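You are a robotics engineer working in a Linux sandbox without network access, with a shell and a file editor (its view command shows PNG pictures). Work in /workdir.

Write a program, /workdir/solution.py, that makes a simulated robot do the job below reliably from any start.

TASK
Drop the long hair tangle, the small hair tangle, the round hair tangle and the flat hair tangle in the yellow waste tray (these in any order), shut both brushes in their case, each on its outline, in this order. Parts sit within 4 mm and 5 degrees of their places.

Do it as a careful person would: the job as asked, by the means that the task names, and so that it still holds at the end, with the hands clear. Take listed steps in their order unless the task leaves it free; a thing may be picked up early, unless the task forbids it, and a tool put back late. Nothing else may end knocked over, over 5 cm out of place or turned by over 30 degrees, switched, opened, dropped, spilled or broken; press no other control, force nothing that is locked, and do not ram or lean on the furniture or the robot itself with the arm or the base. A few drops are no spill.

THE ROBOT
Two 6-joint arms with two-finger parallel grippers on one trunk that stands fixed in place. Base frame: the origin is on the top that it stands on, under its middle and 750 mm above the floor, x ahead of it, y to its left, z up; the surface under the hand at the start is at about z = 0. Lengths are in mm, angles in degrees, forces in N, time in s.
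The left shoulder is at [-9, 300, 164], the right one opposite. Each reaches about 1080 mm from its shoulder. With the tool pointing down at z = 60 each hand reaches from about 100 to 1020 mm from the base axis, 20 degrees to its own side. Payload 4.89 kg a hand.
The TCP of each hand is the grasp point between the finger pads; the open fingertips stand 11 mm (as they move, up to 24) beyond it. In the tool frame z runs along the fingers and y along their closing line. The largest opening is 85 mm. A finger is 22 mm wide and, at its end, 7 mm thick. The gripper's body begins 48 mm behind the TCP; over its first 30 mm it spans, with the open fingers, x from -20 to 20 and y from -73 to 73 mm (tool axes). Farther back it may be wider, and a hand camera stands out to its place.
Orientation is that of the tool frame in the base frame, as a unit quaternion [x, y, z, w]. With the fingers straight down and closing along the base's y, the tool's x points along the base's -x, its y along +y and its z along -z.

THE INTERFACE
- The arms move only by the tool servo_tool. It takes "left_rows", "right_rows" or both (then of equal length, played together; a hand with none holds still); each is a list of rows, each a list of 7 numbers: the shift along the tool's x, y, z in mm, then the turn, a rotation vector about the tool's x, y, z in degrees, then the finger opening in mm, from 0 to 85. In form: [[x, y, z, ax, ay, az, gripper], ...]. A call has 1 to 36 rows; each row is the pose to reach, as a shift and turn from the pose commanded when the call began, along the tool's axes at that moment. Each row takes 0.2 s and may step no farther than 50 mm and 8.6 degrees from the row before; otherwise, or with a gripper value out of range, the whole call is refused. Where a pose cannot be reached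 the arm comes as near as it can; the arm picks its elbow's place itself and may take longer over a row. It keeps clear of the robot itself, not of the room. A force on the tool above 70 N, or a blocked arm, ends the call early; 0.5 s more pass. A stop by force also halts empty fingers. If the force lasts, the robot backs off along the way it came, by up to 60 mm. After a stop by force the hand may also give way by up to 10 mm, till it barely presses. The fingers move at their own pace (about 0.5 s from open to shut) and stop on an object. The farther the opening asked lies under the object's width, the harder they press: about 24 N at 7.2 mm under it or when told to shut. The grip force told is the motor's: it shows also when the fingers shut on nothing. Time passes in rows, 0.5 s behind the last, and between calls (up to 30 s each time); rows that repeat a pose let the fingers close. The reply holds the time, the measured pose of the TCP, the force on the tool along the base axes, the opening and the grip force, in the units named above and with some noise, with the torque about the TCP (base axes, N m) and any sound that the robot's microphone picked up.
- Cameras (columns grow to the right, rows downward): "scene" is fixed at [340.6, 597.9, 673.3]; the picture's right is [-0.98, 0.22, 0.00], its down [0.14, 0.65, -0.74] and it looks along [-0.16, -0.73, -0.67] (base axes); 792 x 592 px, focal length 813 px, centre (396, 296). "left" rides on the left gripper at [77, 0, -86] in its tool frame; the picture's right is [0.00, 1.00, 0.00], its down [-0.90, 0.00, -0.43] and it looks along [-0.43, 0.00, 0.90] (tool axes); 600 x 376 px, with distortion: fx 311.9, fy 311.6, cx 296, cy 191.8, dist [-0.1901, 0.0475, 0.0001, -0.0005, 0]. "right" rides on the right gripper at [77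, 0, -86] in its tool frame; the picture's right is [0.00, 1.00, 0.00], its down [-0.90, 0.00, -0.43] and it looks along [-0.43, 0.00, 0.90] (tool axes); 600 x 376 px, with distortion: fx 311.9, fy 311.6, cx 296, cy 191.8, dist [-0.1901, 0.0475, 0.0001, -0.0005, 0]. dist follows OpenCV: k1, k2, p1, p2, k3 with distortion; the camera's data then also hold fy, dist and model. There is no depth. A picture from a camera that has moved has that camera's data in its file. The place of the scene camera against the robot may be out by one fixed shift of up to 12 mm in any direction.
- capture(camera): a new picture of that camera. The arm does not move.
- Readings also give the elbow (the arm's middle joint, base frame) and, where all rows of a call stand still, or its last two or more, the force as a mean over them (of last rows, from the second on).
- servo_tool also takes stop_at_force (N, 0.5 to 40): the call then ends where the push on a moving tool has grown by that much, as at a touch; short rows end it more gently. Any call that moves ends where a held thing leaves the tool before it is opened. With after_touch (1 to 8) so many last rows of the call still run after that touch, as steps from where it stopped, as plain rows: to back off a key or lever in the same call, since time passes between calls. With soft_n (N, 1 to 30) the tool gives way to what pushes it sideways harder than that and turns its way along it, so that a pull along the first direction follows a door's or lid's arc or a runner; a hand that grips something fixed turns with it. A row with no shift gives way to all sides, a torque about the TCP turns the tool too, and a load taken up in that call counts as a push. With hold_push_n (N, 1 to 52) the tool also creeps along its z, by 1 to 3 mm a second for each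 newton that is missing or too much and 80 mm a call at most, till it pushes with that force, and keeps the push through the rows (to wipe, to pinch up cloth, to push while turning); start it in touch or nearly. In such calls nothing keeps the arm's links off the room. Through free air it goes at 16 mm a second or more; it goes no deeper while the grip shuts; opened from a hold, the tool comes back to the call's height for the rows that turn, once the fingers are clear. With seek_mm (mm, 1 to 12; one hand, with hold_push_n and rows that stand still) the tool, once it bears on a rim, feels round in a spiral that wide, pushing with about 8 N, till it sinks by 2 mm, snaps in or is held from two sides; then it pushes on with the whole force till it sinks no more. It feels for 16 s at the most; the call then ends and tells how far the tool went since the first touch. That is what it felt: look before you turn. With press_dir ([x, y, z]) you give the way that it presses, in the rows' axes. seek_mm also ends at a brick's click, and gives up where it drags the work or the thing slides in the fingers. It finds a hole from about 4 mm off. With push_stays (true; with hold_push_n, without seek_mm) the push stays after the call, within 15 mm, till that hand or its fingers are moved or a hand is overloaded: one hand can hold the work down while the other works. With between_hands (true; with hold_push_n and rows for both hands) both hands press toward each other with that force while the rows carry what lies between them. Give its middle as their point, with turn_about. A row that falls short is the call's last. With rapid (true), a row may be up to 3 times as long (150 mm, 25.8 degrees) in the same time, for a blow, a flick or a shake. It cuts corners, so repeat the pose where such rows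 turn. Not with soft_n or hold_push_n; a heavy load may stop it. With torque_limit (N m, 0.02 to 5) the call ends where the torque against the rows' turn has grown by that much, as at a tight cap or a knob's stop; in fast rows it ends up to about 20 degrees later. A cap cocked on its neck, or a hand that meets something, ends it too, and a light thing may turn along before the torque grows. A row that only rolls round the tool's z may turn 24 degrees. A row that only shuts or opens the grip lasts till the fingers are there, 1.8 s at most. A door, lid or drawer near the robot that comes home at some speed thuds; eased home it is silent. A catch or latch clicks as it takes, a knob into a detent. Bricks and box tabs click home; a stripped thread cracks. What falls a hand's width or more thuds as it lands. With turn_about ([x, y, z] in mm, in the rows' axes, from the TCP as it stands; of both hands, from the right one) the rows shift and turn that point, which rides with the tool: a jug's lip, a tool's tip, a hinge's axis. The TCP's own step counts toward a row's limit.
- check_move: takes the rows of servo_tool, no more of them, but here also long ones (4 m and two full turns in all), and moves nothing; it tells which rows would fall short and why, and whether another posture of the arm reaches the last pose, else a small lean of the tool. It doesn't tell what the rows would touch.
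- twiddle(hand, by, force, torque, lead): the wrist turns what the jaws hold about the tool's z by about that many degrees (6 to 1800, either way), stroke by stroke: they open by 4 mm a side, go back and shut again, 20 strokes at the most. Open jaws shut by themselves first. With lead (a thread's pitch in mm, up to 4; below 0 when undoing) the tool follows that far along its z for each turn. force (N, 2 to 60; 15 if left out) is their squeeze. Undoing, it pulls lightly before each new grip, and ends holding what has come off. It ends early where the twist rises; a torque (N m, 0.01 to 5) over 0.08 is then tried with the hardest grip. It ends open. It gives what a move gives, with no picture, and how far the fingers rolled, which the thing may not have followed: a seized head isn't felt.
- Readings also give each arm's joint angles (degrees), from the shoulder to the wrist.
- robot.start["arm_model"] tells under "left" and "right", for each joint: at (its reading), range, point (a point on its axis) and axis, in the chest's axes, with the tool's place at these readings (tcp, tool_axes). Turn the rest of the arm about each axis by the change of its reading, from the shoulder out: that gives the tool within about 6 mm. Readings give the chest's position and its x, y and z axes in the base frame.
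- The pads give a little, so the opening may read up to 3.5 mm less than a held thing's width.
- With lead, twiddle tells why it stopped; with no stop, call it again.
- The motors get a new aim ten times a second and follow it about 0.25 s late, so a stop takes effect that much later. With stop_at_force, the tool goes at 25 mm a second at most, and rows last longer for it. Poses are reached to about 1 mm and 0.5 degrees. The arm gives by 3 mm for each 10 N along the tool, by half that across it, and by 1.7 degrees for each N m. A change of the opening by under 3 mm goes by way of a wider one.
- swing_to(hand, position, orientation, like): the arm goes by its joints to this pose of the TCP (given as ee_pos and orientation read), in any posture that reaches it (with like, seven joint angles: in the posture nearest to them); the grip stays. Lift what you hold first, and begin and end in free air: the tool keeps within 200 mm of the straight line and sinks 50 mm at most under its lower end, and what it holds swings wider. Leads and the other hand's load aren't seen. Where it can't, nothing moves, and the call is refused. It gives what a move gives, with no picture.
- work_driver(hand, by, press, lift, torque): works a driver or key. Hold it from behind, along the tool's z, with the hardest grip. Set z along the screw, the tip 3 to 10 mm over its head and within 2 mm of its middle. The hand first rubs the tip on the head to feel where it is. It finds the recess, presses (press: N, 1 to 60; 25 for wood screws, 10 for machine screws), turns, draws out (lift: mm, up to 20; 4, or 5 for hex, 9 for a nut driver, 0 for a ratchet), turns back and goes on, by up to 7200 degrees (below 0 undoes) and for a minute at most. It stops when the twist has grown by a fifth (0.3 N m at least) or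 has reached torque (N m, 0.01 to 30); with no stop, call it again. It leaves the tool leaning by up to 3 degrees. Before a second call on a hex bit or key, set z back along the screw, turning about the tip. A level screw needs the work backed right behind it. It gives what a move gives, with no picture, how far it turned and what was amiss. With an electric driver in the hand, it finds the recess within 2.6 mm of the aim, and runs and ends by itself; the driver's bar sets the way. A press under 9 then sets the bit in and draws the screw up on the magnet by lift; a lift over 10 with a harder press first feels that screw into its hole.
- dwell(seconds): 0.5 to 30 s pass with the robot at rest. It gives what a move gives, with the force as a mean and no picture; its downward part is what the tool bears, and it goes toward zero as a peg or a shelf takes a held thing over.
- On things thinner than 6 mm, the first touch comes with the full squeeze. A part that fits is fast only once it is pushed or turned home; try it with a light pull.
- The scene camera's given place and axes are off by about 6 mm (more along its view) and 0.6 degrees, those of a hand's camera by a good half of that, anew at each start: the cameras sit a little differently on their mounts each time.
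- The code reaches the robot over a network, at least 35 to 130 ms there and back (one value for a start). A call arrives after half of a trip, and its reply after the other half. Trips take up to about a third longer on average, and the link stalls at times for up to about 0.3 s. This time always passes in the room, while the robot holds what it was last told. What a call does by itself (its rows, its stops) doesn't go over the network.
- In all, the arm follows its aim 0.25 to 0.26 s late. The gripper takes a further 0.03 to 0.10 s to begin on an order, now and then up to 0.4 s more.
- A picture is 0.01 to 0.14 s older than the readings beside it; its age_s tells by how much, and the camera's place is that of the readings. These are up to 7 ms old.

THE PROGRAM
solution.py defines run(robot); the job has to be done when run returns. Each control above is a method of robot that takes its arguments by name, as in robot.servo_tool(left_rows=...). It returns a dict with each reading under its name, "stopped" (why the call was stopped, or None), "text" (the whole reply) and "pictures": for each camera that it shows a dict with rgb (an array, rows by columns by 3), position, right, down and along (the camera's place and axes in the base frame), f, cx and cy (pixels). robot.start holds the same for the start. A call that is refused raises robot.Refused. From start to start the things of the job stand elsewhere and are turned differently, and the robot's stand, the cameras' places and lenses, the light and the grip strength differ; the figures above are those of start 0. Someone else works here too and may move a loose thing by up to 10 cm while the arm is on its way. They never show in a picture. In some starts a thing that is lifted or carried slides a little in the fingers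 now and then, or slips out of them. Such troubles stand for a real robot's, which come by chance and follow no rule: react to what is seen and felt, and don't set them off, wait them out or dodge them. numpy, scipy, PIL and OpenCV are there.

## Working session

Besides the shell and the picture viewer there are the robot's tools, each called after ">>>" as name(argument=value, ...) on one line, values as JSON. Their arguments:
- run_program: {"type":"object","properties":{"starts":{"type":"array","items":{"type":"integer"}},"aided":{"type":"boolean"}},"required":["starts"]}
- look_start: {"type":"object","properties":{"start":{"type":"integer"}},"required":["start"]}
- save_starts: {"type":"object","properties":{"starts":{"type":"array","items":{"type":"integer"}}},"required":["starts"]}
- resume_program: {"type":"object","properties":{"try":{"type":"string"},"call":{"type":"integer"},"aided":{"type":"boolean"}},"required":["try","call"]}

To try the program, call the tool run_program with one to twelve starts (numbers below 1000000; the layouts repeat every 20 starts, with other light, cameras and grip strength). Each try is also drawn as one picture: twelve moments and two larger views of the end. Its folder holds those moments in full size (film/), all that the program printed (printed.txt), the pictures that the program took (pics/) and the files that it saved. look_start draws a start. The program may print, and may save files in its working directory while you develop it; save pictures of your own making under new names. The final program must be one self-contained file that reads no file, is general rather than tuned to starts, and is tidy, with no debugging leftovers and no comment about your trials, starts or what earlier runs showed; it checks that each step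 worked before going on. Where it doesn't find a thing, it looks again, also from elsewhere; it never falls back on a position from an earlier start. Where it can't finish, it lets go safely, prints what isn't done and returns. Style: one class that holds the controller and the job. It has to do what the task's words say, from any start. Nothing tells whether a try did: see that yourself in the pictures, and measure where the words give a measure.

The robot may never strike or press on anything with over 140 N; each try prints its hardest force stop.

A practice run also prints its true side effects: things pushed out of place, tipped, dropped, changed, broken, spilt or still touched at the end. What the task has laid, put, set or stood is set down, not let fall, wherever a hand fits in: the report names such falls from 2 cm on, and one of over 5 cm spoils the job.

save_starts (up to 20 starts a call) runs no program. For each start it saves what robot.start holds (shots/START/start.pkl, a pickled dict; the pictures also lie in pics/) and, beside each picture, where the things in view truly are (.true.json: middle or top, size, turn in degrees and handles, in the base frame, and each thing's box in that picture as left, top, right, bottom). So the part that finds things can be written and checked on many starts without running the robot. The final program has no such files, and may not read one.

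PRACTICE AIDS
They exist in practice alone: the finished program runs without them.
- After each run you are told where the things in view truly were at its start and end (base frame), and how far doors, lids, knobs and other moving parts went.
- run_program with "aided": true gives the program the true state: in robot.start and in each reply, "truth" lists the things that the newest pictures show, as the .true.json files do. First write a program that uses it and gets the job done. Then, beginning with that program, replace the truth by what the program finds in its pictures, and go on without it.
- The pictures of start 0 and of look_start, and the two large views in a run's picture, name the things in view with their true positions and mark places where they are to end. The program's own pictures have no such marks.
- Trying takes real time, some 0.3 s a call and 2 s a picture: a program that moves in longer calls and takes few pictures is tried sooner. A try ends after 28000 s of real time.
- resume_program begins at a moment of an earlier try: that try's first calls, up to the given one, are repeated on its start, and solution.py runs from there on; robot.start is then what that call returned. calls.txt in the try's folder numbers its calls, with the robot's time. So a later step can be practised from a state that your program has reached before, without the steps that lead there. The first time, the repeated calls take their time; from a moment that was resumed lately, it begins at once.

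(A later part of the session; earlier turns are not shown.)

```bash
cd /workdir && ls && wc -l src/* && cat mkaid.sh && cat src/00_head.py src/10_kin.py
```

```text
chk.py
chk2.py
col.py
crop.py
dbg.py
dry.py
ds.py
exp.py
feas.py
geo.py
lib0.py
log.txt
meta.pkl
mkaid.sh
mkexp.sh
mont.py
pics
runs
shots
solution.py
src
start0
tr.py
v
vb.py
   40 src/00_head.py
  149 src/10_kin.py
  161 src/20_move.py
  113 src/30_view.py
   41 src/50_look.py
  381 src/60_job.py
   48 src/dev_aid.py
    3 src/dev_base.py
  936 total
cat src/00_head.py src/10_kin.py src/20_move.py src/30_view.py src/50_look.py src/60_job.py src/dev_aid.py > solution.py
"""Pluck the hair tangles off two brushes into the waste tray, then shut the brushes in their case."""
import itertools

import cv2
import numpy as np
from scipy import ndimage
from scipy.optimize import least_squares
from scipy.spatial.transform import Rotation

HANDS = ("left", "right")
UP = np.array([0.0, 0.0, 1.0])

# The arm (mm): side offset of the wrist, upper arm, forearm, wrist link, wrist centre to TCP.
OFFSET, UPPER, FORE, WRIST, TOOL = 134.0, 425.0, 392.0, 100.0, 242.0
# Balls (x, y, z, radius) around the robot's mast: its foot, the plate on that, and the leaning pole.
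MAST = np.array([(0, 0, 15, 50), (0, 0, 60, 40)] + [(x, 0, 92, 30) for x in (-95, -55, -15, 25)]
                + [(x, y, 92, 11) for x in (42, 57) for y in (-19, -6, 6, 19)]
                + [(-10 - 0.207 * h, 0, 94 + h, 22) for h in range(20, 900, 30)], float)

# A brush (mm, along it from its middle, head ahead): where it is gripped, and its heights.
BRUSHES = ("mint", "pink")
NECK, HANDLE_TOP, BRISTLE_TOP = -13.0, 13.5, 28.7
GRIP_WIDTH = {NECK: 19.0, -82.0: 35.0, 62.0: 42.0}
# A tangle trails strands that stay caught in the bristles until it has been drawn this far.
DRAW = 150.0

# The case (mm, from its middle toward the latch side): outlines, hinge, and the tab on the lid.
OUTLINE_SIDE = {"mint": -36.0, "pink": 36.0}
CASE_FLOOR, HINGE, HINGE_Z, LID_TOP = 4.0, -81.0, 24.0, 43.3
TAB_REACH, TAB_RISE, TAB_WIDTH = 167.5, 4.0, 44.0
LID_OPEN, LID_UPRIGHT = 176.0, 82.0


class Trouble(Exception):
    """A step that did not work out."""


class BrushJob:
    """Controller for the two arms, and the job that they do."""

    def __init__(self, robot):
        self.robot = robot
        self.now = dict(robot.start)
        chest = np.array(robot.start["chest position"], float)
        model = robot.start["arm_model"]
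        self.base = {h: chest + model[h]["point"][0] for h in HANDS}
        self.limits = {h: np.radians(np.delete(np.array(model[h]["range"], float), 2, axis=0)) for h in HANDS}
        self.aim = {h: self.pose(h) for h in HANDS}
        self.doubt = {h: 0.5 for h in HANDS}
        self.opening = {h: min(85.0, self.now[h + "_grip_width"]) for h in HANDS}
        self.load = {h: None for h in HANDS}
        self.wall = 590.0
        self.things = {}
        self.busy = 250.0
        self.lid = LID_OPEN
        self.carried = None
        self.rest = {"left": (np.array([400.0, 300, 420]), self.attitude(0)), "right": (np.array([250.0, -760, 330]), self.attitude(-30))}
        self.mount, self.mount_error = {}, {camera: np.zeros(6) for camera in (*HANDS, "scene")}
        for hand in HANDS:
            picture, (p, R) = robot.start["pictures"][hand], self.pose(hand)
            axes = np.array([picture["right"], picture["down"], picture["along"]], float) @ R
            self.mount[hand] = (picture["position"] - p) @ R, axes, self.lens(picture), np.array(picture["rgb"].shape[1::-1])
        self.rng = np.random.default_rng(0)
        self.setup()

    # ------------------------------------------------------------------ geometry

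    @staticmethod
    def heading(angle):
        """Level unit vector at this angle (degrees) from the base's x."""
        a = np.radians(angle)
        return np.stack([np.cos(a), np.sin(a), np.zeros_like(a)], -1)

    @staticmethod
    def wrap(angle):
        return (angle + 180.0) % 360.0 - 180.0

    @classmethod
    def attitude(cls, yaw, lean=0.0, toward=0.0):
        """Tool axes: fingers down, camera opposite to the heading yaw, then leant to point toward a heading."""
        yaw, lean, toward = np.broadcast_arrays(*(np.asarray(v, float) for v in (yaw, lean, toward)))
        down = np.stack([-cls.heading(yaw), cls.heading(yaw + 90), -UP * np.ones(yaw.shape + (1,))], -1)
        turn = cls.heading(toward - 90) * np.radians(lean)[..., None]
        return Rotation.from_rotvec(turn.reshape(-1, 3)).as_matrix().reshape(down.shape) @ down

    @staticmethod
    def tip(opening):
        """How far the fingertips stand beyond the TCP at this opening."""
        return np.interp(opening, [0, 12, 30, 40, 50, 60, 70, 85], [23.8, 24.1, 23.5, 22.5, 20.9, 18.8, 16.2, 11.0])

    def joints(self, hand, p, R):
        """Joint angles (radians) for tool poses in the working posture, and how far (degrees) they are from a limit."""
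        side = 1.0 if hand == "right" else -1.0
        t = R[..., 2]
        w = p - TOOL * t - self.base[hand]
        rho = np.hypot(w[..., 0], w[..., 1])
        psi = np.arctan2(w[..., 1], w[..., 0]) - side * np.arcsin(np.minimum(OFFSET / rho, 1))
        e, n = self.heading(np.degrees(psi)), self.heading(np.degrees(psi) + 90)
        q5 = np.arccos(np.clip(side * (t * n).sum(-1), -1, 1))
        beta = np.arctan2(-(t * e).sum(-1), -t[..., 2])
        link = e * np.cos(beta)[..., None] - UP * np.sin(beta)[..., None]
        r, z = (w * e).sum(-1) - WRIST * np.cos(beta), w[..., 2] + WRIST * np.sin(beta)
        q3 = np.arccos(np.clip((r * r + z * z - UPPER ** 2 - FORE ** 2) / (2 * UPPER * FORE), -1, 1))
        q1 = np.arctan2(r, z) - np.arctan2(FORE * np.sin(q3), UPPER + FORE * np.cos(q3))
        q6 = np.arctan2(side * (np.cross(-link, R[..., 0]) * t).sum(-1), -(link * R[..., 0]).sum(-1))
        q = np.stack([side * psi, q1, q3, q1 + q3 - beta, q5, q6], -1)
        low, high = self.limits[hand].T + np.radians([[0, 0, 14, 0, 188, 0], [0, 0, 0, 0, -8, 0]])
        slack = np.degrees(np.minimum(q - low, high - q).min(-1))
        return q, np.minimum(slack, (rho - OFFSET - 25) / 3)

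    def linkage(self, hand, q):
        """Elbow, wrist joint, wrist centre, side axis, wrist link and tool pose for joint angles."""
        side = 1.0 if hand == "right" else -1.0
        psi = np.degrees(side * q[..., 0])
        e, n = self.heading(psi), side * self.heading(psi + 90)
        q1, q3, q4, q5, q6 = (q[..., k, None] for k in range(1, 6))
        beta = q1 + q3 - q4
        elbow = self.base[hand] + UPPER * (e * np.sin(q1) + UP * np.cos(q1))
        wrist = elbow + FORE * (e * np.sin(q1 + q3) + UP * np.cos(q1 + q3))
        link = e * np.cos(beta) - UP * np.sin(beta)
        t = n * np.cos(q5) - (UP * np.cos(beta) + e * np.sin(beta)) * np.sin(q5)
        x = -link * np.cos(q6) - side * np.cross(t, link) * np.sin(q6)
        centre = wrist + OFFSET * n + WRIST * link
        return elbow, wrist, centre, n, link, centre + TOOL * t, np.stack([x, np.cross(t, x), t], -1)

    def hand_balls(self, opening):
        """Balls (x, y, z, radius in the tool frame) around the gripper and its camera; the last six are the fingers."""
        half, tip = opening / 2, self.tip(opening)
        balls = [(0, 0, -150, 41), (0, 0, -118, 41), (80, 0, -98, 23), (50, 0, -114, 13), (-46, 0, -88, 22),
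                 (-46, 0, -112, 22), (0, 18, -76, 27), (0, -18, -76, 27)]
        for s in (1, -1):
            balls += [(0, s * (42 + 0.2 * half), -60 - 0.5 * half, 20), (0, s * (24 + 0.8 * half), tip - 62, 20),
                      (0, s * (half + 14), tip - 46, 18)]
        for s in (1, -1):
            balls += [(0, s * (half + 4), tip - 24, 13), (5, s * (half + 3), tip - 7, 7), (-5, s * (half + 3), tip - 7, 7)]
        return np.array(balls, float)

    def body(self, hand, q, opening=None, berth=1.0):
        """Centres and radii of balls around the whole arm, from the foot to the fingers and what they carry.

        With berth, the links' balls take in the distance that the robot keeps from itself.
        """
        elbow, wrist, centre, n, link, p, R = self.linkage(hand, q)
        foot = self.base[hand] + 0 * n
        bars = [(foot - 135 * UP, foot + 10 * UP, 3, 68, 26), (foot + 70 * n, foot + 158 * n, 3, 62, 26),
                (foot + 138 * n + (elbow - foot) / 8, elbow + 138 * n, 8, 51, 26), (elbow + 15 * n, elbow + 150 * n, 4, 60, 12),
                (elbow + 7 * n + (wrist - elbow) / 9, wrist + 7 * n, 9, 42, 12), (wrist - 15 * n, wrist + 95 * n, 4, 43, 4),
                (centre - 118 * link, centre - 40 * link, 3, 43, 4), (centre - 20 * R[..., 2], centre + 58 * R[..., 2], 3, 43, 0)]
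        balls = self.hand_balls(self.opening[hand] if opening is None else opening)
        if self.load[hand] is not None:
            balls = np.vstack([balls, self.load[hand]])
        centres = [a + (b - a) * k for a, b, count, *_ in bars for k in np.linspace(0, 1, count)]
        centres = np.concatenate([np.stack(centres, -2), p[..., None, :] + balls[:, :3] @ np.swapaxes(R, -1, -2)], -2)
        return centres, np.concatenate([[r + berth * more for _, _, count, r, more in bars for _ in range(count)], balls[:, 3]])

    @staticmethod
    def gap(a, ra, b, rb):
        """Least distance between two sets of balls."""
        d2 = (a * a).sum(-1)[..., :, None] + (b * b).sum(-1)[..., None, :] - 2 * a @ np.swapaxes(b, -1, -2)
        return (np.sqrt(np.maximum(d2, 0)) - ra[:, None] - rb).min((-1, -2))

    def box_gap(self, points, box):
        """Distance of points from an upright box (x, y, yaw, half length, half width, height) on the counter."""
        x, y, yaw, length, width, height = box
        d = points - [x, y, 0]
        out = np.stack([abs(d @ self.heading(yaw)) - length, abs(d @ self.heading(yaw + 90)) - width, d[..., 2] - height], -1)
        return np.linalg.norm(np.maximum(out, 0), axis=-1) + np.minimum(out.max(-1), 0)

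    def clearance(self, hand, q, opening=None, touch=(), other=True):
        """Room (mm) left around an arm at these joint angles; its fingers and load may meet the things in touch."""
        c, r = self.body(hand, q, opening)
        upper, forearm, wrist, tool, fingers = 6, 18, 27, 37, 51
        gaps = [self.gap(c[..., wrist:, :], r[wrist:], c[..., :upper + 6, :], r[:upper + 6]) - 5,
                self.gap(c[..., tool:, :], r[tool:], c[..., forearm:wrist + 1, :], r[forearm:wrist + 1]) + 20,
                self.gap(c[..., forearm:, :], r[forearm:], MAST[:, :3], MAST[:, 3]),
                (self.wall - c[..., 0] - r).min(-1)]
        if other:
            mate = HANDS[hand == "left"]
            gaps.append(self.gap(c, r, *(self.body(mate, self.angles(mate)) if other is True else other)))
        for name, box in self.obstacles():
            part = slice(forearm, fingers if name in touch else None)
            gaps.append((self.box_gap(c[..., part, :], box) - r[part]).min(-1))
        return np.min(gaps, axis=0)

    def room(self, hand, p, R, **how):
        """Clearance at tool poses; negative where they are out of reach."""
        q, slack = self.joints(hand, np.asarray(p, float), R)
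        return np.minimum(self.clearance(hand, q, **how), 4 * slack - 4)
```

```bash
cd /workdir && cat src/20_move.py src/30_view.py src/50_look.py
```

```text
    # ------------------------------------------------------------------ moving

    def pose(self, hand):
        return np.array(self.now[hand + "_ee_pos"], float), Rotation.from_quat(self.now[hand + "_orientation"]).as_matrix()

    def angles(self, hand):
        return self.joints(hand, *self.aim[hand])[0]

    def width(self, hand):
        return self.now[hand + "_grip_width"]

    def call(self, control, **arguments):
        reply = getattr(self.robot, control)(**arguments)
        self.now.update(reply)
        return reply

    def play(self, hand, poses, openings=None, **options):
        """Run one hand through poses, a row each. Returns why it was stopped, or None."""
        poses = list(poses)
        openings = [self.opening[hand]] * len(poses) if openings is None else list(openings)
        while poses:
            p0, R0 = self.aim[hand]
            rows = []
            for (p, R), opening in zip(poses[:36], openings):
                turn = Rotation.from_matrix(R0.T @ R).as_rotvec(degrees=True)
                if rows and np.linalg.norm(turn) > 120:
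                    break
                rows.append([float(v) for v in (*(R0.T @ (p - p0)), *turn, np.clip(opening, 0, 85))])
            reply = self.call("servo_tool", **{hand + "_rows": rows}, **options)
            self.opening[hand] = rows[-1][6]
            goal, (p, R) = poses[len(rows) - 1], self.pose(hand)
            miss = np.linalg.norm(goal[0] - p)
            if reply["stopped"] or "hold_push_n" in options or miss > 8:
                self.aim[hand], self.doubt[hand] = (p, R), 1.0
                return reply["stopped"] or (None if "hold_push_n" in options else "fell short")
            # The commanded pose is not told, so after a stop it is learnt again from moves in free air.
            free = np.linalg.norm(self.now[hand + "_wrist_force"]) < 2.5 and np.abs(rows[-1][:6]).max() > 1
            gain = self.doubt[hand] / (self.doubt[hand] + 1) if free else 0.0
            self.doubt[hand] *= 1 - gain
            self.aim[hand] = self.between(goal, (p, R), gain)
            poses, openings = poses[len(rows):], openings[len(rows):]
        return None

    @staticmethod
    def between(a, b, k):
        turn = Rotation.from_matrix(a[1].T @ b[1]).as_rotvec()
        return a[0] + (b[0] - a[0]) * k, a[1] @ Rotation.from_rotvec(turn * k).as_matrix()

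    def line(self, a, b, step, turn=6.0):
        angle = np.degrees(Rotation.from_matrix(a[1].T @ b[1]).magnitude())
        count = int(max(1, np.ceil(np.linalg.norm(b[0] - a[0]) / step), np.ceil(angle / turn)))
        return [self.between(a, b, k / count) for k in range(1, count + 1)]

    def move(self, hand, p, R=None, step=15.0, opening=None, **options):
        """Go in a straight line, step mm a row."""
        goal = np.asarray(p, float), self.aim[hand][1] if R is None else R
        poses = self.line(self.aim[hand], goal, step) + [goal]
        return self.play(hand, poses, None if opening is None else [opening] * len(poses), **options)

    def rise(self, hand, by, step=12.0):
        return self.move(hand, self.aim[hand][0] + by * UP, step=step)

    def grip(self, hand, opening):
        """Open or shut the fingers in place, and return the width that they stop at."""
        self.play(hand, [self.aim[hand]] * 2, [opening] * 2)
        return self.width(hand)

    def leg(self, hand, qa, qb, straight):
        """Joint angles along the way between two postures, with the tool going straight or as the joints take it."""
        k = np.linspace(0, 1, int(np.degrees(np.abs(qb - qa).max()) / 1.5) + 8)[:, None]
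        q = qa + (qb - qa) * k
        p, R = self.linkage(hand, q)[5:]
        return self.joints(hand, p[0] + (p[-1] - p[0]) * k, R)[0] if straight else q

    def grow_trees(self, hand, ends, clear):
        """Postures that link two ends by clear legs, found by growing a random tree from each; or None."""
        trees = [[(q, None)] for q in ends]

        def extend(tree, target):
            near = int(np.argmin([np.linalg.norm((q - target) * [3, 3, 2, 1, 1, 0.6]) for q, _ in tree]))
            way = self.leg(hand, tree[near][0], target, False)
            count = int(np.append(clear(way), False).argmin())
            if count > 2:
                tree.append((way[-1 if count == len(way) else count * 3 // 4], near))
            return count > 2, count == len(way)

        def branch(tree):
            nodes = [tree[-1]]
            while nodes[-1][1] is not None:
                nodes.append(tree[nodes[-1][1]])
            return [q for q, _ in nodes]

        for n in range(1200):
            own, other = trees[n % 2], trees[1 - n % 2]
            spread = np.array([0.3, 0.2, 0.25, 0.4, 0.4, 0.6]) * (1 + n / 800)
            target = ends[0] + (ends[1] - ends[0]) * self.rng.uniform(0, 1, 6) + self.rng.normal(0, spread)
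            if extend(own, target)[0] and extend(other, own[-1][0])[1]:
                return branch(trees[0])[::-1] + branch(trees[1])[1:]
        return None

    def route(self, hand, p, R, opening, margin=22.0):
        """Legs of a clear way to a pose: direct, over the top, or round what is in between."""
        ends = np.array([self.angles(hand), self.joints(hand, p, R)[0]])
        end_places, end_axes = self.linkage(hand, ends)[5:]
        end_room = self.room(hand, end_places, end_axes, opening=opening)

        def clear(q):
            at, axes = self.linkage(hand, q)[5:]
            need = np.minimum(margin, (end_room - 3 + 0.08 * np.linalg.norm(at[:, None] - end_places, axis=-1)).min(1))
            smooth = np.abs(np.diff(q, axis=0, prepend=q[:1])).max(1) < 0.25
            same = np.abs(self.joints(hand, at, axes)[0] - q).max(1) < 0.01
            return smooth & same & (self.room(hand, at, axes, opening=opening) >= need)

        def link(postures):
            """Legs through these postures, leaving out those that a short cut saves."""
            for k, straight in itertools.product(range(len(postures) - 1, 0, -1), (True, False)):
                way = self.leg(hand, postures[0], postures[k], straight)
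                if clear(way).all():
                    rest = link(postures[k:]) if k < len(postures) - 1 else []
                    return None if rest is None else [way] + rest
            return None

        for by in (25, 60, 110, 170):
            raised = np.column_stack([end_places[:, :2], np.full(2, end_places[:, 2].max() + by)])
            legs = link([ends[0], *self.joints(hand, raised, end_axes)[0], ends[1]])
            if legs:
                return legs
        postures = self.grow_trees(hand, ends, clear) if end_room.min() > -10 else None
        legs = postures and link(postures)
        if not legs:
            raise Trouble(f"no clear way for the {hand} hand")
        return legs

    def travel(self, hand, p, R, opening=None, step=36.0, make_way=True, keep_off=30.0):
        """Go to a pose through free air by a clear way; the other arm makes way if need be."""
        p = np.asarray(p, float)
        opening = self.opening[hand] if opening is None else opening
        widest, mate = max(opening, self.opening[hand]), HANDS[hand == "left"]
        if make_way and self.gap(*self.body(hand, self.joints(hand, p, R)[0]), *self.body(mate, self.angles(mate))) < keep_off:
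            self.park(mate, False)
        try:
            legs = self.route(hand, p, R, widest)
        except Trouble:
            if not make_way:
                raise
            self.park(mate, False)
            legs = self.route(hand, p, R, widest)
        poses = []
        for q in legs:
            at, axes = self.linkage(hand, q)[5:]
            turns = np.degrees(Rotation.from_matrix(np.swapaxes(axes[:-1], 1, 2) @ axes[1:]).magnitude())
            cost = np.max([np.linalg.norm(np.diff(at, axis=0), axis=1) / step, turns / (step / 5.2),
                           np.degrees(np.abs(np.diff(q, axis=0)).max(1)) / 9], axis=0)
            cost = np.concatenate([[0], np.cumsum(cost + 1e-6)])
            marks = np.concatenate([[0.4], np.arange(1.2, cost[-1] - 0.5, 1.0), [cost[-1] - 0.3, cost[-1]]])
            q = np.stack([np.interp(np.sort(marks), cost, column) for column in q.T], -1)
            poses += zip(*self.linkage(hand, q)[5:])
        stopped = self.play(hand, poses + [(p, R)], [opening] * (len(poses) + 1))
        if stopped:
            raise Trouble(f"the {hand} hand was stopped on its way: {stopped}")

    # ------------------------------------------------------------------ what stands where

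    def place(self, spot, along=0.0, across=0.0, z=0.0):
        """Point given in the frame of a thing at spot (x, y, yaw)."""
        along, across, z = (np.asarray(v, float)[..., None] for v in (along, across, z))
        return np.array([spot[0], spot[1], 0.0]) + along * self.heading(spot[2]) + across * self.heading(spot[2] + 90) + z * UP

    def outline_spot(self, colour, case=None):
        case = self.things["case"] if case is None else case
        return np.array([*self.place(case, OUTLINE_SIDE[colour])[:2], case[2] + 90])

    def obstacles(self):
        """Named boxes that the arms keep off."""
        boxes = [("counter", (0, 0, 0, 3000, 3000, -8))]
        for name, spot in self.things.items():
            if name == "tray":
                parts = [(0, 60, 80, 35)]
            elif name == "case":
                parts = [(0, 80, 118, 44)] if self.lid == 0 else [(0, 80, 118, 24), (-166, 86, 118, 34)]
                if 0 < self.lid < 150:
                    parts[1] = (-80, 25, 118, 195)
            else:
                parts = [] if name == self.carried else [(62, 50, 24, 36), (-50, 62, 18, 14)]
            boxes += [(name, (*self.place(spot, along)[:2], spot[2], *size)) for along, *size in parts]
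        # The toiletries stand to the left of the case, the taller ones farther off.
        return boxes + [("toiletries", (450, self.busy + start + 500, 0, 300, 500, height))
                        for start, height in ((20, 20), (170, 130), (320, 300))]

    def park(self, hand, make_way=True):
        p, R = self.rest[hand]
        if np.linalg.norm(self.aim[hand][0] - p) > 10:
            self.travel(hand, p, R, make_way=make_way)

    def parked(self, hand):
        """Balls around the other arm as it stands when parked."""
        mate = HANDS[hand == "left"]
        return self.body(mate, self.joints(mate, *self.rest[mate])[0], 85)

    # ------------------------------------------------------------------ cameras

    def snap(self, camera):
        return self.view(camera, self.call("capture", camera=camera)["pictures"][camera])

    def view(self, camera, picture):
        """A picture with its camera's data, and the balls of the robot that may hide something in it."""
        balls = []
        for hand in HANDS:
            c, r = self.body(hand, self.joints(hand, *self.pose(hand))[0], self.width(hand), berth=0)
            keep = np.arange(len(r)) < 57
            if hand == camera:
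                keep[[39, 40]] = False
            balls.append(np.column_stack([c, r])[keep])
        axes = np.array([picture["right"], picture["down"], picture["along"]], float)
        return dict(camera=camera, rgb=np.asarray(picture["rgb"])[..., :3], at=np.array(picture["position"], float), axes=axes,
                    lens=self.lens(picture), balls=np.vstack(balls))

    @staticmethod
    def lens(picture):
        return np.array([picture["f"], picture.get("fy", picture["f"]), picture["cx"], picture["cy"],
                         *np.asarray(picture.get("dist", np.zeros(5)), float)[:5]])

    def eye(self, view, error=None):
        """Place and axes of a view's camera, with the error of its mount taken out."""
        error = self.mount_error[view["camera"]] if error is None else error
        return view["at"] + error[:3] @ view["axes"], Rotation.from_rotvec(error[3:], degrees=True).as_matrix().T @ view["axes"]

    @staticmethod
    def pixels(lens, c):
        """Pixels of points given in the camera's frame; far outside the picture for those that it cannot see."""
        fx, fy, cx, cy, k1, k2, p1, p2, k3 = lens
        depth = np.maximum(c[..., 2], 1e-3)
        x, y = c[..., 0] / depth, c[..., 1] / depth
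        r = np.minimum(x * x + y * y, 4.0)
        bend = 1 + r * (k1 + r * (k2 + r * k3))
        uv = np.stack([fx * (x * bend + 2 * p1 * x * y + p2 * (r + 2 * x * x)) + cx,
                       fy * (y * bend + p1 * (r + 2 * y * y) + 2 * p2 * x * y) + cy], -1)
        return np.where((r < 4.0)[..., None], uv, -1000.0)

    def project(self, view, points, error=None):
        at, axes = self.eye(view, error)
        return self.pixels(view["lens"], (points - at) @ axes.T)

    @staticmethod
    def hidden(eye, points, centres, radii):
        """Whether balls stand between an eye and each point."""
        rays, to = points - eye[..., None, :], centres - eye[..., None, :]
        length = np.linalg.norm(rays, axis=-1)[..., None]
        along = np.minimum(rays @ np.swapaxes(to, -1, -2) / length, length)
        off = (to * to).sum(-1)[..., None, :] - 2 * along * (rays @ np.swapaxes(to, -1, -2) / length) + along ** 2
        return ((off < radii ** 2) & (along > 0)).any(-1)

    def vantage(self, hand, points, height, yaws, opening=85.0, shun=()):
        """Tool pose from which the hand's camera sees these points best from about this height, or None."""
        choices = itertools.product(yaws, ((25, 0), (8, 0), (40, 0), (35, 50), (35, -50)), (-0.3, 0, 0.3), (-0.3, 0, 0.3))
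        yaw, lean, swing, dx, dy = np.array([(a, *b, c, d) for a, b, c, d in choices], float).T
        R = self.attitude(yaw, lean, yaw + 180 + swing)
        eye = points.mean(0) + height * np.column_stack([dx, dy, np.ones_like(dx)])
        mount, axes, lens, size = self.mount[hand]
        p = eye - R @ mount
        fits = self.room(hand, p, R, opening=opening, other=self.parked(hand)) > 24
        for used in shun:
            fits &= np.linalg.norm(p - used, axis=1) > 50
        if not fits.any():
            return None
        p, R, eye, aside = p[fits], R[fits], eye[fits], np.hypot(dx, dy)[fits]
        q = self.joints(hand, p, R)[0]
        c, r = self.body(hand, q, opening, berth=0)
        keep = np.delete(np.arange(57), [39, 40])
        uv = self.pixels(lens, (points - eye[:, None]) @ R @ axes.T)
        seen = ((uv > 12) & (uv < size - 12)).all(-1) & ~self.hidden(eye, points, c[:, keep], r[keep] + 3)
        score = 10 * seen.mean(1) - 2 * aside - 0.25 * np.abs(q - self.angles(hand)).max(1) - np.abs(uv - size / 2).mean((1, 2)) / 400
        return p[score.argmax()], R[score.argmax()]

    # ------------------------------------------------------------------ looking

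    def survey(self):
        for hand, y in (("left", 60), ("right", -620), ("right", -300)):
            points = np.array([(x, y + dy, 0.0) for x in (120, 300, 480, 560) for dy in (-300, -100, 100, 300)])
            if hand == "right":
                self.park("left")
            self.travel(hand, *self.vantage(hand, points, 480, (0,)), 85)
            self.tag='survey'; self.snap(hand)
        self.park("right")
        self.tag='survey'; self.snap("scene")
        self.fake_all()

    def calibrate(self, hand):
        points = self.place(self.things["case"], *np.array(list(itertools.product((-50, 0, 50), (-100, 20, 60, 105)))).T, CASE_FLOOR)
        for yaws, height in (((-80, -60), 200), ((0,), 240), ((80, 60), 200)):
            pose = self.vantage(hand, points, height, yaws)
            if pose:
                self.travel(hand, *pose, 85)
                self.tag='calib'; self.snap(hand)
        self.park(hand)

    def inspect(self, name):
        spot = self.things[name]
        if name in BRUSHES:
            points = self.place(spot, np.linspace(-110, 110, 12), 0, 15)
        else:
            points = self.place(spot, *np.array(list(itertools.product((-60, 0, 60), (-100, -50, 0, 50, 100)))).T, 10)
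        self.travel("right", *self.vantage("right", points, 190 if name!='case' else 330, spot[2] + np.array([0, 90, 180, -90])), 0 if self.opening['right']==0 and name=='tray' else 85)
        self.tag='inspect '+name; view=self.snap("right"); self.fake_all()
        return view

    def unmoved(self, name, hand):
        self.tag='confirm '+name; self.snap(hand); old=self.things[name]; self.fake_all()
        if np.hypot(*(old-self.things[name])[:2])>15: say('MOVED',name,old,self.things[name]); return False
        return True

    def confirm(self, name, hand):
        if not self.unmoved(name, hand):
            raise Trouble(f"the {name} is not where it was")
```

```bash
cd /workdir && cat src/60_job.py
```

```text
    # ------------------------------------------------------------------ carrying a brush

    def grip_pose(self, spot, floor, flip, lean, along=NECK):
        """Tool pose with the fingertips on both sides of a brush that lies at spot."""
        R = self.attitude(spot[2] + flip, lean, spot[2])
        tips = self.place(spot, along, 0, floor + 1.8 + 11 * abs(np.sin(np.radians(lean))))
        return tips - self.tip(GRIP_WIDTH[along]) * R[:, 2], R

    def choose_grip(self, colour, goal, floor, alongs=(NECK,)):
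        """Hand, camera side, lean and place with which a brush can be both gripped and laid at goal, or None."""
        best = (-np.inf, None)
        for hand, flip, lean, along in itertools.product(HANDS, (0, 180), (0, 12, -12, 25, -25), alongs):
            rooms = []
            for spot, level in ((self.things[colour], self.floor[colour]), (goal, floor)):
                p, R = self.grip_pose(spot, level, flip, lean, along)
                touch = (colour, "counter", "case") if level else (colour, "counter")
                rooms.append(self.room(hand, p + np.linspace(0, 90, 3)[:, None] * UP, R, opening=GRIP_WIDTH[along] + 16,
                                       touch=touch, other=self.parked(hand)).min())
            score = min(*rooms, 22) - 0.2 * abs(lean) - 7 * (flip > 0) - (hand == "left") + self.rng.uniform(0, 8 * self.setbacks)
            if min(rooms) > 3 and score > best[0]:
                best = score, (hand, flip, lean, along)
        return best[1]

    def take_hold(self, colour, hand, *grip):
        """Shut a hand on a brush where it lies."""
        width = GRIP_WIDTH[grip[-1]]
        p, R = self.grip_pose(self.things[colour], self.floor[colour], *grip)
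        self.travel(hand, p + 90 * UP, R, 70)
        self.confirm(colour, hand)
        p, R = self.grip_pose(self.things[colour], self.floor[colour], *grip)
        self.move(hand, p + 36 * UP, R, opening=width + 16)
        if self.move(hand, p, step=5, stop_at_force=6) and self.aim[hand][0][2] > p[2] + 3:
            raise Trouble(f"the fingers met something above the {colour} brush")
        if not width - 6 < self.grip(hand, 0) < width + 10:
            raise Trouble(f"missed the {colour} brush")
        self.carried = colour
        self.load[hand] = np.array([[*(self.place(self.things[colour], a, 0, self.floor[colour] + z) - p) @ R, r]
                                    for a, z, r in ((-95, 12, 16), (-55, 12, 16), (35, 18, 21), (65, 18, 21), (93, 18, 21))])
        self.note('gripped',hand)

    def let_go(self, hand):
        """Open the fingers off a brush that lies on something, and lift the hand."""
        self.grip(hand, self.width(hand) + 12)
        self.carried, self.load[hand] = None, None
        self.rise(hand, 70)

    def carry(self, colour, stow, goal=None):
        """Take a brush to its outline in the case, or to a goal on the counter, and set it down."""
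        floor = CASE_FLOOR if stow else 0.0
        choice = self.choose_grip(colour, self.outline_spot(colour) if stow else goal, floor)
        if choice is None:
            raise Trouble(f"no hand can carry the {colour} brush there")
        hand, *grip = choice
        print('grip',choice)
        self.take_hold(colour, *choice)
        if self.rise(hand, 48, step=8):
            raise Trouble(f"the {colour} brush slipped while it was lifted")
        self.note('lifted',hand)
        p, R = self.grip_pose(self.outline_spot(colour) if stow else goal, floor, *grip)
        self.travel(hand, p + 46 * UP, R, step=28)
        if stow:
            self.confirm("case", hand)
            goal = self.outline_spot(colour)
        self.note('over',hand)
        p, R = self.grip_pose(goal, floor, *grip)
        self.move(hand, p + 27 * UP, R, step=6)
        self.move(hand, p - 3 * UP, step=3, stop_at_force=3)
        print('landed at',self.pose(hand)[0]-p)
        self.note('landed',hand)
        self.things[colour], self.floor[colour] = np.array(goal), floor
        self.let_go(hand)

    def space_around(self, colour, spot):
        """Distances of a brush at spot from each other thing, and the least one of fingers at its neck."""
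        along = np.linspace(-100, 100, 21)
        brush, fingers = self.place(spot, along), self.place(spot, [NECK - 9, NECK + 9] * 2, [-25, -25, 25, 25])
        others = [box for name, box in self.obstacles() if name not in (colour, "counter")]
        gaps = np.array([self.box_gap(brush, box) for box in others] + [self.wall - brush[:, 0]])
        half_width = np.interp(along, [-70, -20, 0, 20], [18, 10, 10, 24])
        return (gaps - half_width).min(1), min(self.box_gap(fingers, box).min() for box in others)

    def hemmed_in(self, colour):
        brush, fingers = self.space_around(colour, self.things[colour])
        return not self.floor[colour] and (brush.min() < -1 or fingers < 8)

    def slide_clear(self, colour):
        """Slide a brush out from under the lid, or from close beside another thing."""
        here = self.things[colour]
        now, options = self.space_around(colour, here)[0], []
        for way, far in itertools.product(range(0, 360, 20), (30, 55, 80)):
            steps = [here + k * far * self.heading(way) for k in (0.25, 0.5, 0.75, 1)]
            spaces = [self.space_around(colour, spot) for spot in steps]
            if all((brush >= np.minimum(now - 2, 5)).all() for brush, _ in spaces) and steps[-1][0] > here[0] - 20:
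                options.append((min(spaces[-1][0].min(), spaces[-1][1], 25) - 0.05 * far, steps[-1]))
        for _, goal in sorted(options, key=lambda option: -option[0])[:12]:
            choice = self.choose_grip(colour, goal, 0.0, tuple(GRIP_WIDTH))
            if choice:
                say('shift slide',colour,here,goal,choice)
                self.take_hold(colour, *choice)
                self.move(choice[0], self.grip_pose(goal, 0.0, *choice[1:])[0], step=5, stop_at_force=8)
                self.things[colour] = goal
                return self.let_go(choice[0])
        raise Trouble(f"found no way to slide the {colour} brush clear")

    # ------------------------------------------------------------------ plucking

    def pinch_pose(self, point, yaw):
        """Tool pose with the shut fingertips at a point."""
        return point + self.tip(0) * UP, self.attitude(yaw)

    def hold_pose(self, spot, along, lean, toward):
        """Tool pose in which the lower edge of the shut fingertips bears on the handle of a brush at spot."""
        R = self.attitude(toward + 180, lean, toward)
        return self.place(spot, along, 0, HANDLE_TOP) - self.tip(0) * R[..., 2] + 11 * R[..., 0], R

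    def plan_pluck(self, colour, spot, along, need=10.0):
        """How the left hand holds a brush down and how the right one is turned to pinch at along, or None."""
        touch = (colour, "counter")
        holds = np.array(list(itertools.product((-80, -64, -48), (18, 30, 42), range(-180, 180, 15))), float)
        p, R = self.hold_pose(spot, *holds.T)
        room = np.minimum(self.room("left", p, R, opening=0, touch=touch, other=False),
                          self.room("left", p + 60 * UP, R, opening=0, other=False))
        fits = room > need
        if not fits.any():
            return None
        holds, room = holds[fits], room[fits]
        left = [self.body("left", self.joints("left", p[fits] + rise * UP, R[fits])[0], 0) for rise in (0, 60)]
        awkward = 0.12 * holds[:, 1] + 6 * np.abs(np.cos(np.radians(holds[:, 2] - spot[2]))) + 0.08 * np.abs(holds[:, 0] + 64)
        awkward += self.rng.uniform(0, 6 * self.setbacks, len(holds))
        best = (-np.inf, None)
        for turn in (0, 180, 18, -18, 162, -162):
            p, R = self.pinch_pose(self.place(spot, along, 0, BRISTLE_TOP), spot[2] + turn)
            p = p + np.linspace(0, DRAW, 3)[:, None] * UP
            own = self.room("right", p, R, opening=50, touch=touch, other=False).min()
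            right, radii = self.body("right", self.joints("right", p, R)[0], 50)
            apart = np.min([self.gap(*left[0], balls, radii) for balls in right]
                           + [self.gap(*left[1], balls, radii) for balls in right[1:]], axis=0)
            score = np.minimum(np.minimum(apart, own), 32) + np.minimum(room, 16) - awkward - 4 * (turn % 180 != 0)
            score[np.minimum(apart, own) < need] = -np.inf
            if score.max() > best[0]:
                best = score.max(), (holds[score.argmax()], turn)
        return best[1]

    def free_spots(self, colour):
        """Places on the counter where a brush would lie clear of everything, the nearest first."""
        here, spots = self.things[colour], []
        for x, y, yaw in itertools.product(np.arange(self.wall - 330, self.wall - 90, 25), np.arange(-650, self.busy, 25),
                                           (0, 25, -25, -50, -80, 50)):
            if x + 100 * np.cos(np.radians(yaw)) < self.wall - 90 and self.space_around(colour, (x, y, yaw))[0].min() > 26:
                spots.append((np.hypot(x - here[0], y - here[1]) + abs(self.wrap(yaw - here[2])), (x, y, yaw)))
        return [np.array(spot, float) for _, spot in sorted(spots)]

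    def lay_elsewhere(self, colour, suits):
        """Lay a brush on the nearest free place that suits the next step."""
        here = self.things[colour]
        for spot in self.free_spots(colour):
            self.things[colour] = spot
            workable = suits()
            self.things[colour] = here
            if workable and self.choose_grip(colour, spot, 0.0):
                say('shift',colour,here,spot)
                return self.carry(colour, False, spot)
        raise Trouble(f"found no better place for the {colour} brush")

    def hold_down(self, colour, hold):
        """Press the handle of a brush onto the counter with the left hand."""
        p, R = self.hold_pose(self.things[colour], *hold)
        self.travel("left", p + 60 * UP, R, 0, keep_off=8)
        self.confirm(colour, "left")
        p, R = self.hold_pose(self.things[colour], *hold)
        self.move("left", p + 5 * UP, R, step=12)
        self.play("left", [(p + 5 * UP, R)] * 8, hold_push_n=12, press_dir=[float(v) for v in -UP @ R], push_stays=True)
        print('hold dz',self.pose('left')[0]-p)
        if abs(self.pose("left")[0][2] - p[2]) > 4:
            raise Trouble(f"the left hand did not come to rest on the handle of the {colour} brush")

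    def pinch(self, point, yaw, opening, draw):
        """Pinch the hair at a point with the right hand and draw it up."""
        p, R = self.pinch_pose(point, yaw)
        self.move("right", p + 14 * UP, R, opening=opening)
        self.move("right", p, step=5, stop_at_force=8)
        self.grip("right", 0); self.st('right','pinched')
        stopped = self.rise("right", 40, step=4) or self.rise("right", draw - 40, step=8)
        self.st('right','drawn')
        if stopped:
            raise Trouble("the hair slipped from the fingers")

    def pluck(self, colour, along):
        """Pull one tangle off a brush."""
        hold, turn = self.plan_pluck(colour, self.things[colour], along)
        print('pluck',colour,along,hold,turn)
        spot = self.things[colour]
        p, R = self.pinch_pose(self.place(spot, along, 0, BRISTLE_TOP), spot[2] + turn)
        self.travel("right", p + 75 * UP, R, 50)
        self.note('hover0','right')
        self.hold_down(colour, hold)
        if np.linalg.norm(self.aim["right"][0] - p) > 85:
            say('shift right second')
            self.travel("right", p + 75 * UP, R, 50, make_way=False)
        self.note('hover','right')
        spot = self.things[colour]
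        self.pinch(self.place(spot, along, 0, BRISTLE_TOP - 0.5), spot[2] + turn, 50, DRAW)
        self.note('drawn','right')
        self.rise("left", 50)
        self.park("left")

    def drop_pose(self):
        """Tool pose with the fingertips low in the tray, over a bare part of its floor."""
        tray, options = self.things["tray"], []
        point = self.place(tray, *[(22, 34), (-22, -34), (-22, 34), (22, -34)][self.binned % 4], 20)
        for turn, lean, toward in itertools.product((0, 180, 90, -90), (0, 15, 30), range(0, 360, 45)):
            R = self.attitude(tray[2] + turn, lean, toward)
            p = point - self.tip(0) * R[:, 2]
            room = self.room("right", p + np.array([[0], [110]]) * UP, R, opening=26, touch=("tray", "counter")).min()
            effort = np.abs(self.joints("right", p, R)[0] - self.angles("right")).max()
            options.append((min(room, 12) - 0.2 * lean - effort, room, p, R))
        _, room, p, R = max(options, key=lambda option: option[0])
        if room < 0:
            raise Trouble("the right hand cannot reach into the tray")
        return p, R

    def discard(self):
        """Let go of the pinched tangle in the tray."""
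        for _ in range(3):
            p, R = self.drop_pose()
            self.travel("right", p + 110 * UP, R, step=28)
            if self.unmoved("tray", "right"):
                break
            self.inspect("tray")
        p, R = self.drop_pose()
        self.move("right", p + 45 * UP, R)
        self.move("right", p, step=8, stop_at_force=8)
        self.st('right','in tray')
        self.grip("right", 26)
        self.rise("right", 110, step=20)
        self.binned += 1
        self.note('binned','right')

    def clean(self, colour):
        for _ in range(8):
            view = self.inspect(colour)
            hair = self.hair_on(colour, view)
            if not hair:
                return
            if self.hemmed_in(colour):
                self.slide_clear(colour)
            elif not all(self.plan_pluck(colour, self.things[colour], along) for along in hair):
                self.lay_elsewhere(colour, lambda: all(self.plan_pluck(colour, self.things[colour], along, 15) for along in hair))
            else:
                self.pluck(colour, hair[-1])
                self.discard()

    def stow(self, colour):
        self.inspect(colour)
        if self.hemmed_in(colour):
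            self.slide_clear(colour)
            self.inspect(colour)
        def can_stow():
            return self.choose_grip(colour, self.outline_spot(colour), CASE_FLOOR)

        if not can_stow():
            self.lay_elsewhere(colour, can_stow)
            self.inspect(colour)
        self.carry(colour, True)
        self.inspect(colour)
        say('stowed', self.things[colour] - self.outline_spot(colour))

    # ------------------------------------------------------------------ the lid

    def tab_pose(self, angle, lean, flip, corner):
        """Tool pose that has the lid's tab in one corner of the fingertips, so that they clear the lid's wall.

        The fingers lean to point toward the latch side; corner is 1 for the one on the latch side, else -1.
        """
        case, a = self.things["case"], np.radians(angle)
        tab = self.place(case, HINGE + TAB_REACH * np.cos(a) - TAB_RISE * np.sin(a), 0,
                         HINGE_Z + TAB_REACH * np.sin(a) + TAB_RISE * np.cos(a))
        R = self.attitude(case[2] + 180, lean, case[2])
        p = tab - (self.tip(TAB_WIDTH) - 4.2) * R[..., 2] - corner * 7.0 * R[..., 0]
        return p, R * ([-1, -1, 1] if flip else [1, 1, 1])

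    def plan_swing(self, hand, flip, corner, angles):
        """Cost and leans of the swing through these lid angles that leaves room and lets the tab turn least in the fingers."""
        leans = np.arange(-56.0, 38, 2)
        p, R = self.tab_pose(*np.meshgrid(angles, leans, indexing="ij"), flip, corner)
        how = dict(opening=56, touch=("case", "counter"), other=self.parked(hand))
        room = np.array([self.room(hand, *poses, **how) for poses in zip(p, R)])
        for k in (0, -1):
            room[k] = np.minimum(room[k], self.room(hand, p[k] - 50 * R[k, ..., 2], R[k], **how))
        slant, (least, most) = 90 + leans - angles[:, None], {1: (-120, -10), -1: (14, 84)}[corner]
        cost = np.where((room > 4) & (slant >= least) & (slant <= most), 0.2 * np.maximum(16 - room, 0), np.inf)
        cost += 0.02 * np.maximum(np.abs(leans) - 36, 0)
        q, turn = self.joints(hand, p, R)[0], leans[:, None] - leans
        total, came_from = cost[0] + 0.5 * np.abs(q[0] - self.angles(hand)).max(1), []
        for k in range(1, len(angles)):
            smooth = (np.abs(turn) <= 4) & (np.abs(q[k][:, None] - q[k - 1]).max(-1) < 0.25)
            options = total + np.where(smooth, 0.05 * (turn - angles[k] + angles[k - 1]) ** 2, np.inf)
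            came_from.append(options.argmin(1))
            total = options.min(1) + cost[k]
        path = [total.argmin()]
        for choice in came_from[::-1]:
            path.append(choice[path[-1]])
        return total.min() + self.rng.uniform(0, 3 * self.setbacks), ndimage.uniform_filter1d(leans[path[::-1]], 3, mode="nearest")

    def swing_lid(self, corner, ends):
        """Pinch the lid's tab lightly and lead it to the first of these angles that a hand can follow."""
        for end in ends:
            angles = np.linspace(self.lid, end, 32)
            plans = [(*self.plan_swing(*way, corner, angles), *way) for way in itertools.product(HANDS, (False, True))]
            cost, leans, hand, flip = min(plans, key=lambda plan: plan[0])
            if np.isfinite(cost):
                break
        else:
            raise Trouble("no hand can follow the lid")
        print('lid',hand,flip,end,leans[::6].round())
        self.park(HANDS[hand == "left"])
        p, R = self.tab_pose(self.lid, leans[0], flip, corner)
        self.travel(hand, p - 50 * R[:, 2], R, 58)
        if self.lid == LID_OPEN:
            self.confirm("case", hand)
        self.note('tab',hand)
        p, R = self.tab_pose(self.lid, leans[0], flip, corner)
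        self.move(hand, p - 14 * R[:, 2], R)
        self.move(hand, p, step=4, stop_at_force=5)
        if self.grip(hand, TAB_WIDTH - 3) < TAB_WIDTH - 1.8:
            raise Trouble("missed the tab of the lid")
        self.st(hand,'tab')
        print(self.play(hand, zip(*self.tab_pose(angles, leans, flip, corner))), self.now.get('heard'))
        self.grip(hand, 56)
        self.lid = end if end == LID_UPRIGHT else 0
        self.move(hand, self.aim[hand][0] - 50 * self.aim[hand][1][:, 2])
        self.note('shut',hand)

    def shut_lid(self):
        self.inspect("case")
        if self.lid == LID_OPEN:
            self.swing_lid(1, [LID_UPRIGHT])
            self.tag='upright'; self.snap('scene'); self.inspect("case")
        if self.lid == LID_UPRIGHT:
            self.swing_lid(-1, [0, 12, 25, 40])

    # ------------------------------------------------------------------ the job

    def back_off(self):
        """Set down what a hand still carries, and lift both hands off the work."""
        for hand in HANDS:
            if self.load[hand] is not None and self.width(hand) > 10:
                self.move(hand, [*self.aim[hand][0][:2], 22], step=5, stop_at_force=3)
                self.let_go(hand)
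            self.load[hand] = None
        self.carried = None
        for hand in HANDS:
            if self.aim[hand][0][2] < 100:
                self.rise(hand, 50)

    def attempt(self, step, *arguments, tries=4):
        """Do a step; after a setback, back off and begin it again."""
        for self.setbacks in range(tries):
            try:
                return step(*arguments)
            except Trouble as trouble:
                say(f"Setback: {trouble}.")
                self.dev_trouble()
                self.back_off()
                if self.setbacks == tries - 1:
                    raise

    def run(self):
        self.survey()
        for hand in HANDS:
            self.calibrate(hand)
        for colour in BRUSHES:
            self.attempt(self.clean, colour)
        self.inspect("tray")
        for colour in BRUSHES:
            self.attempt(self.stow, colour)
        self.attempt(self.shut_lid)
        self.inspect("case")
        for hand in HANDS:
            self.park(hand)
```

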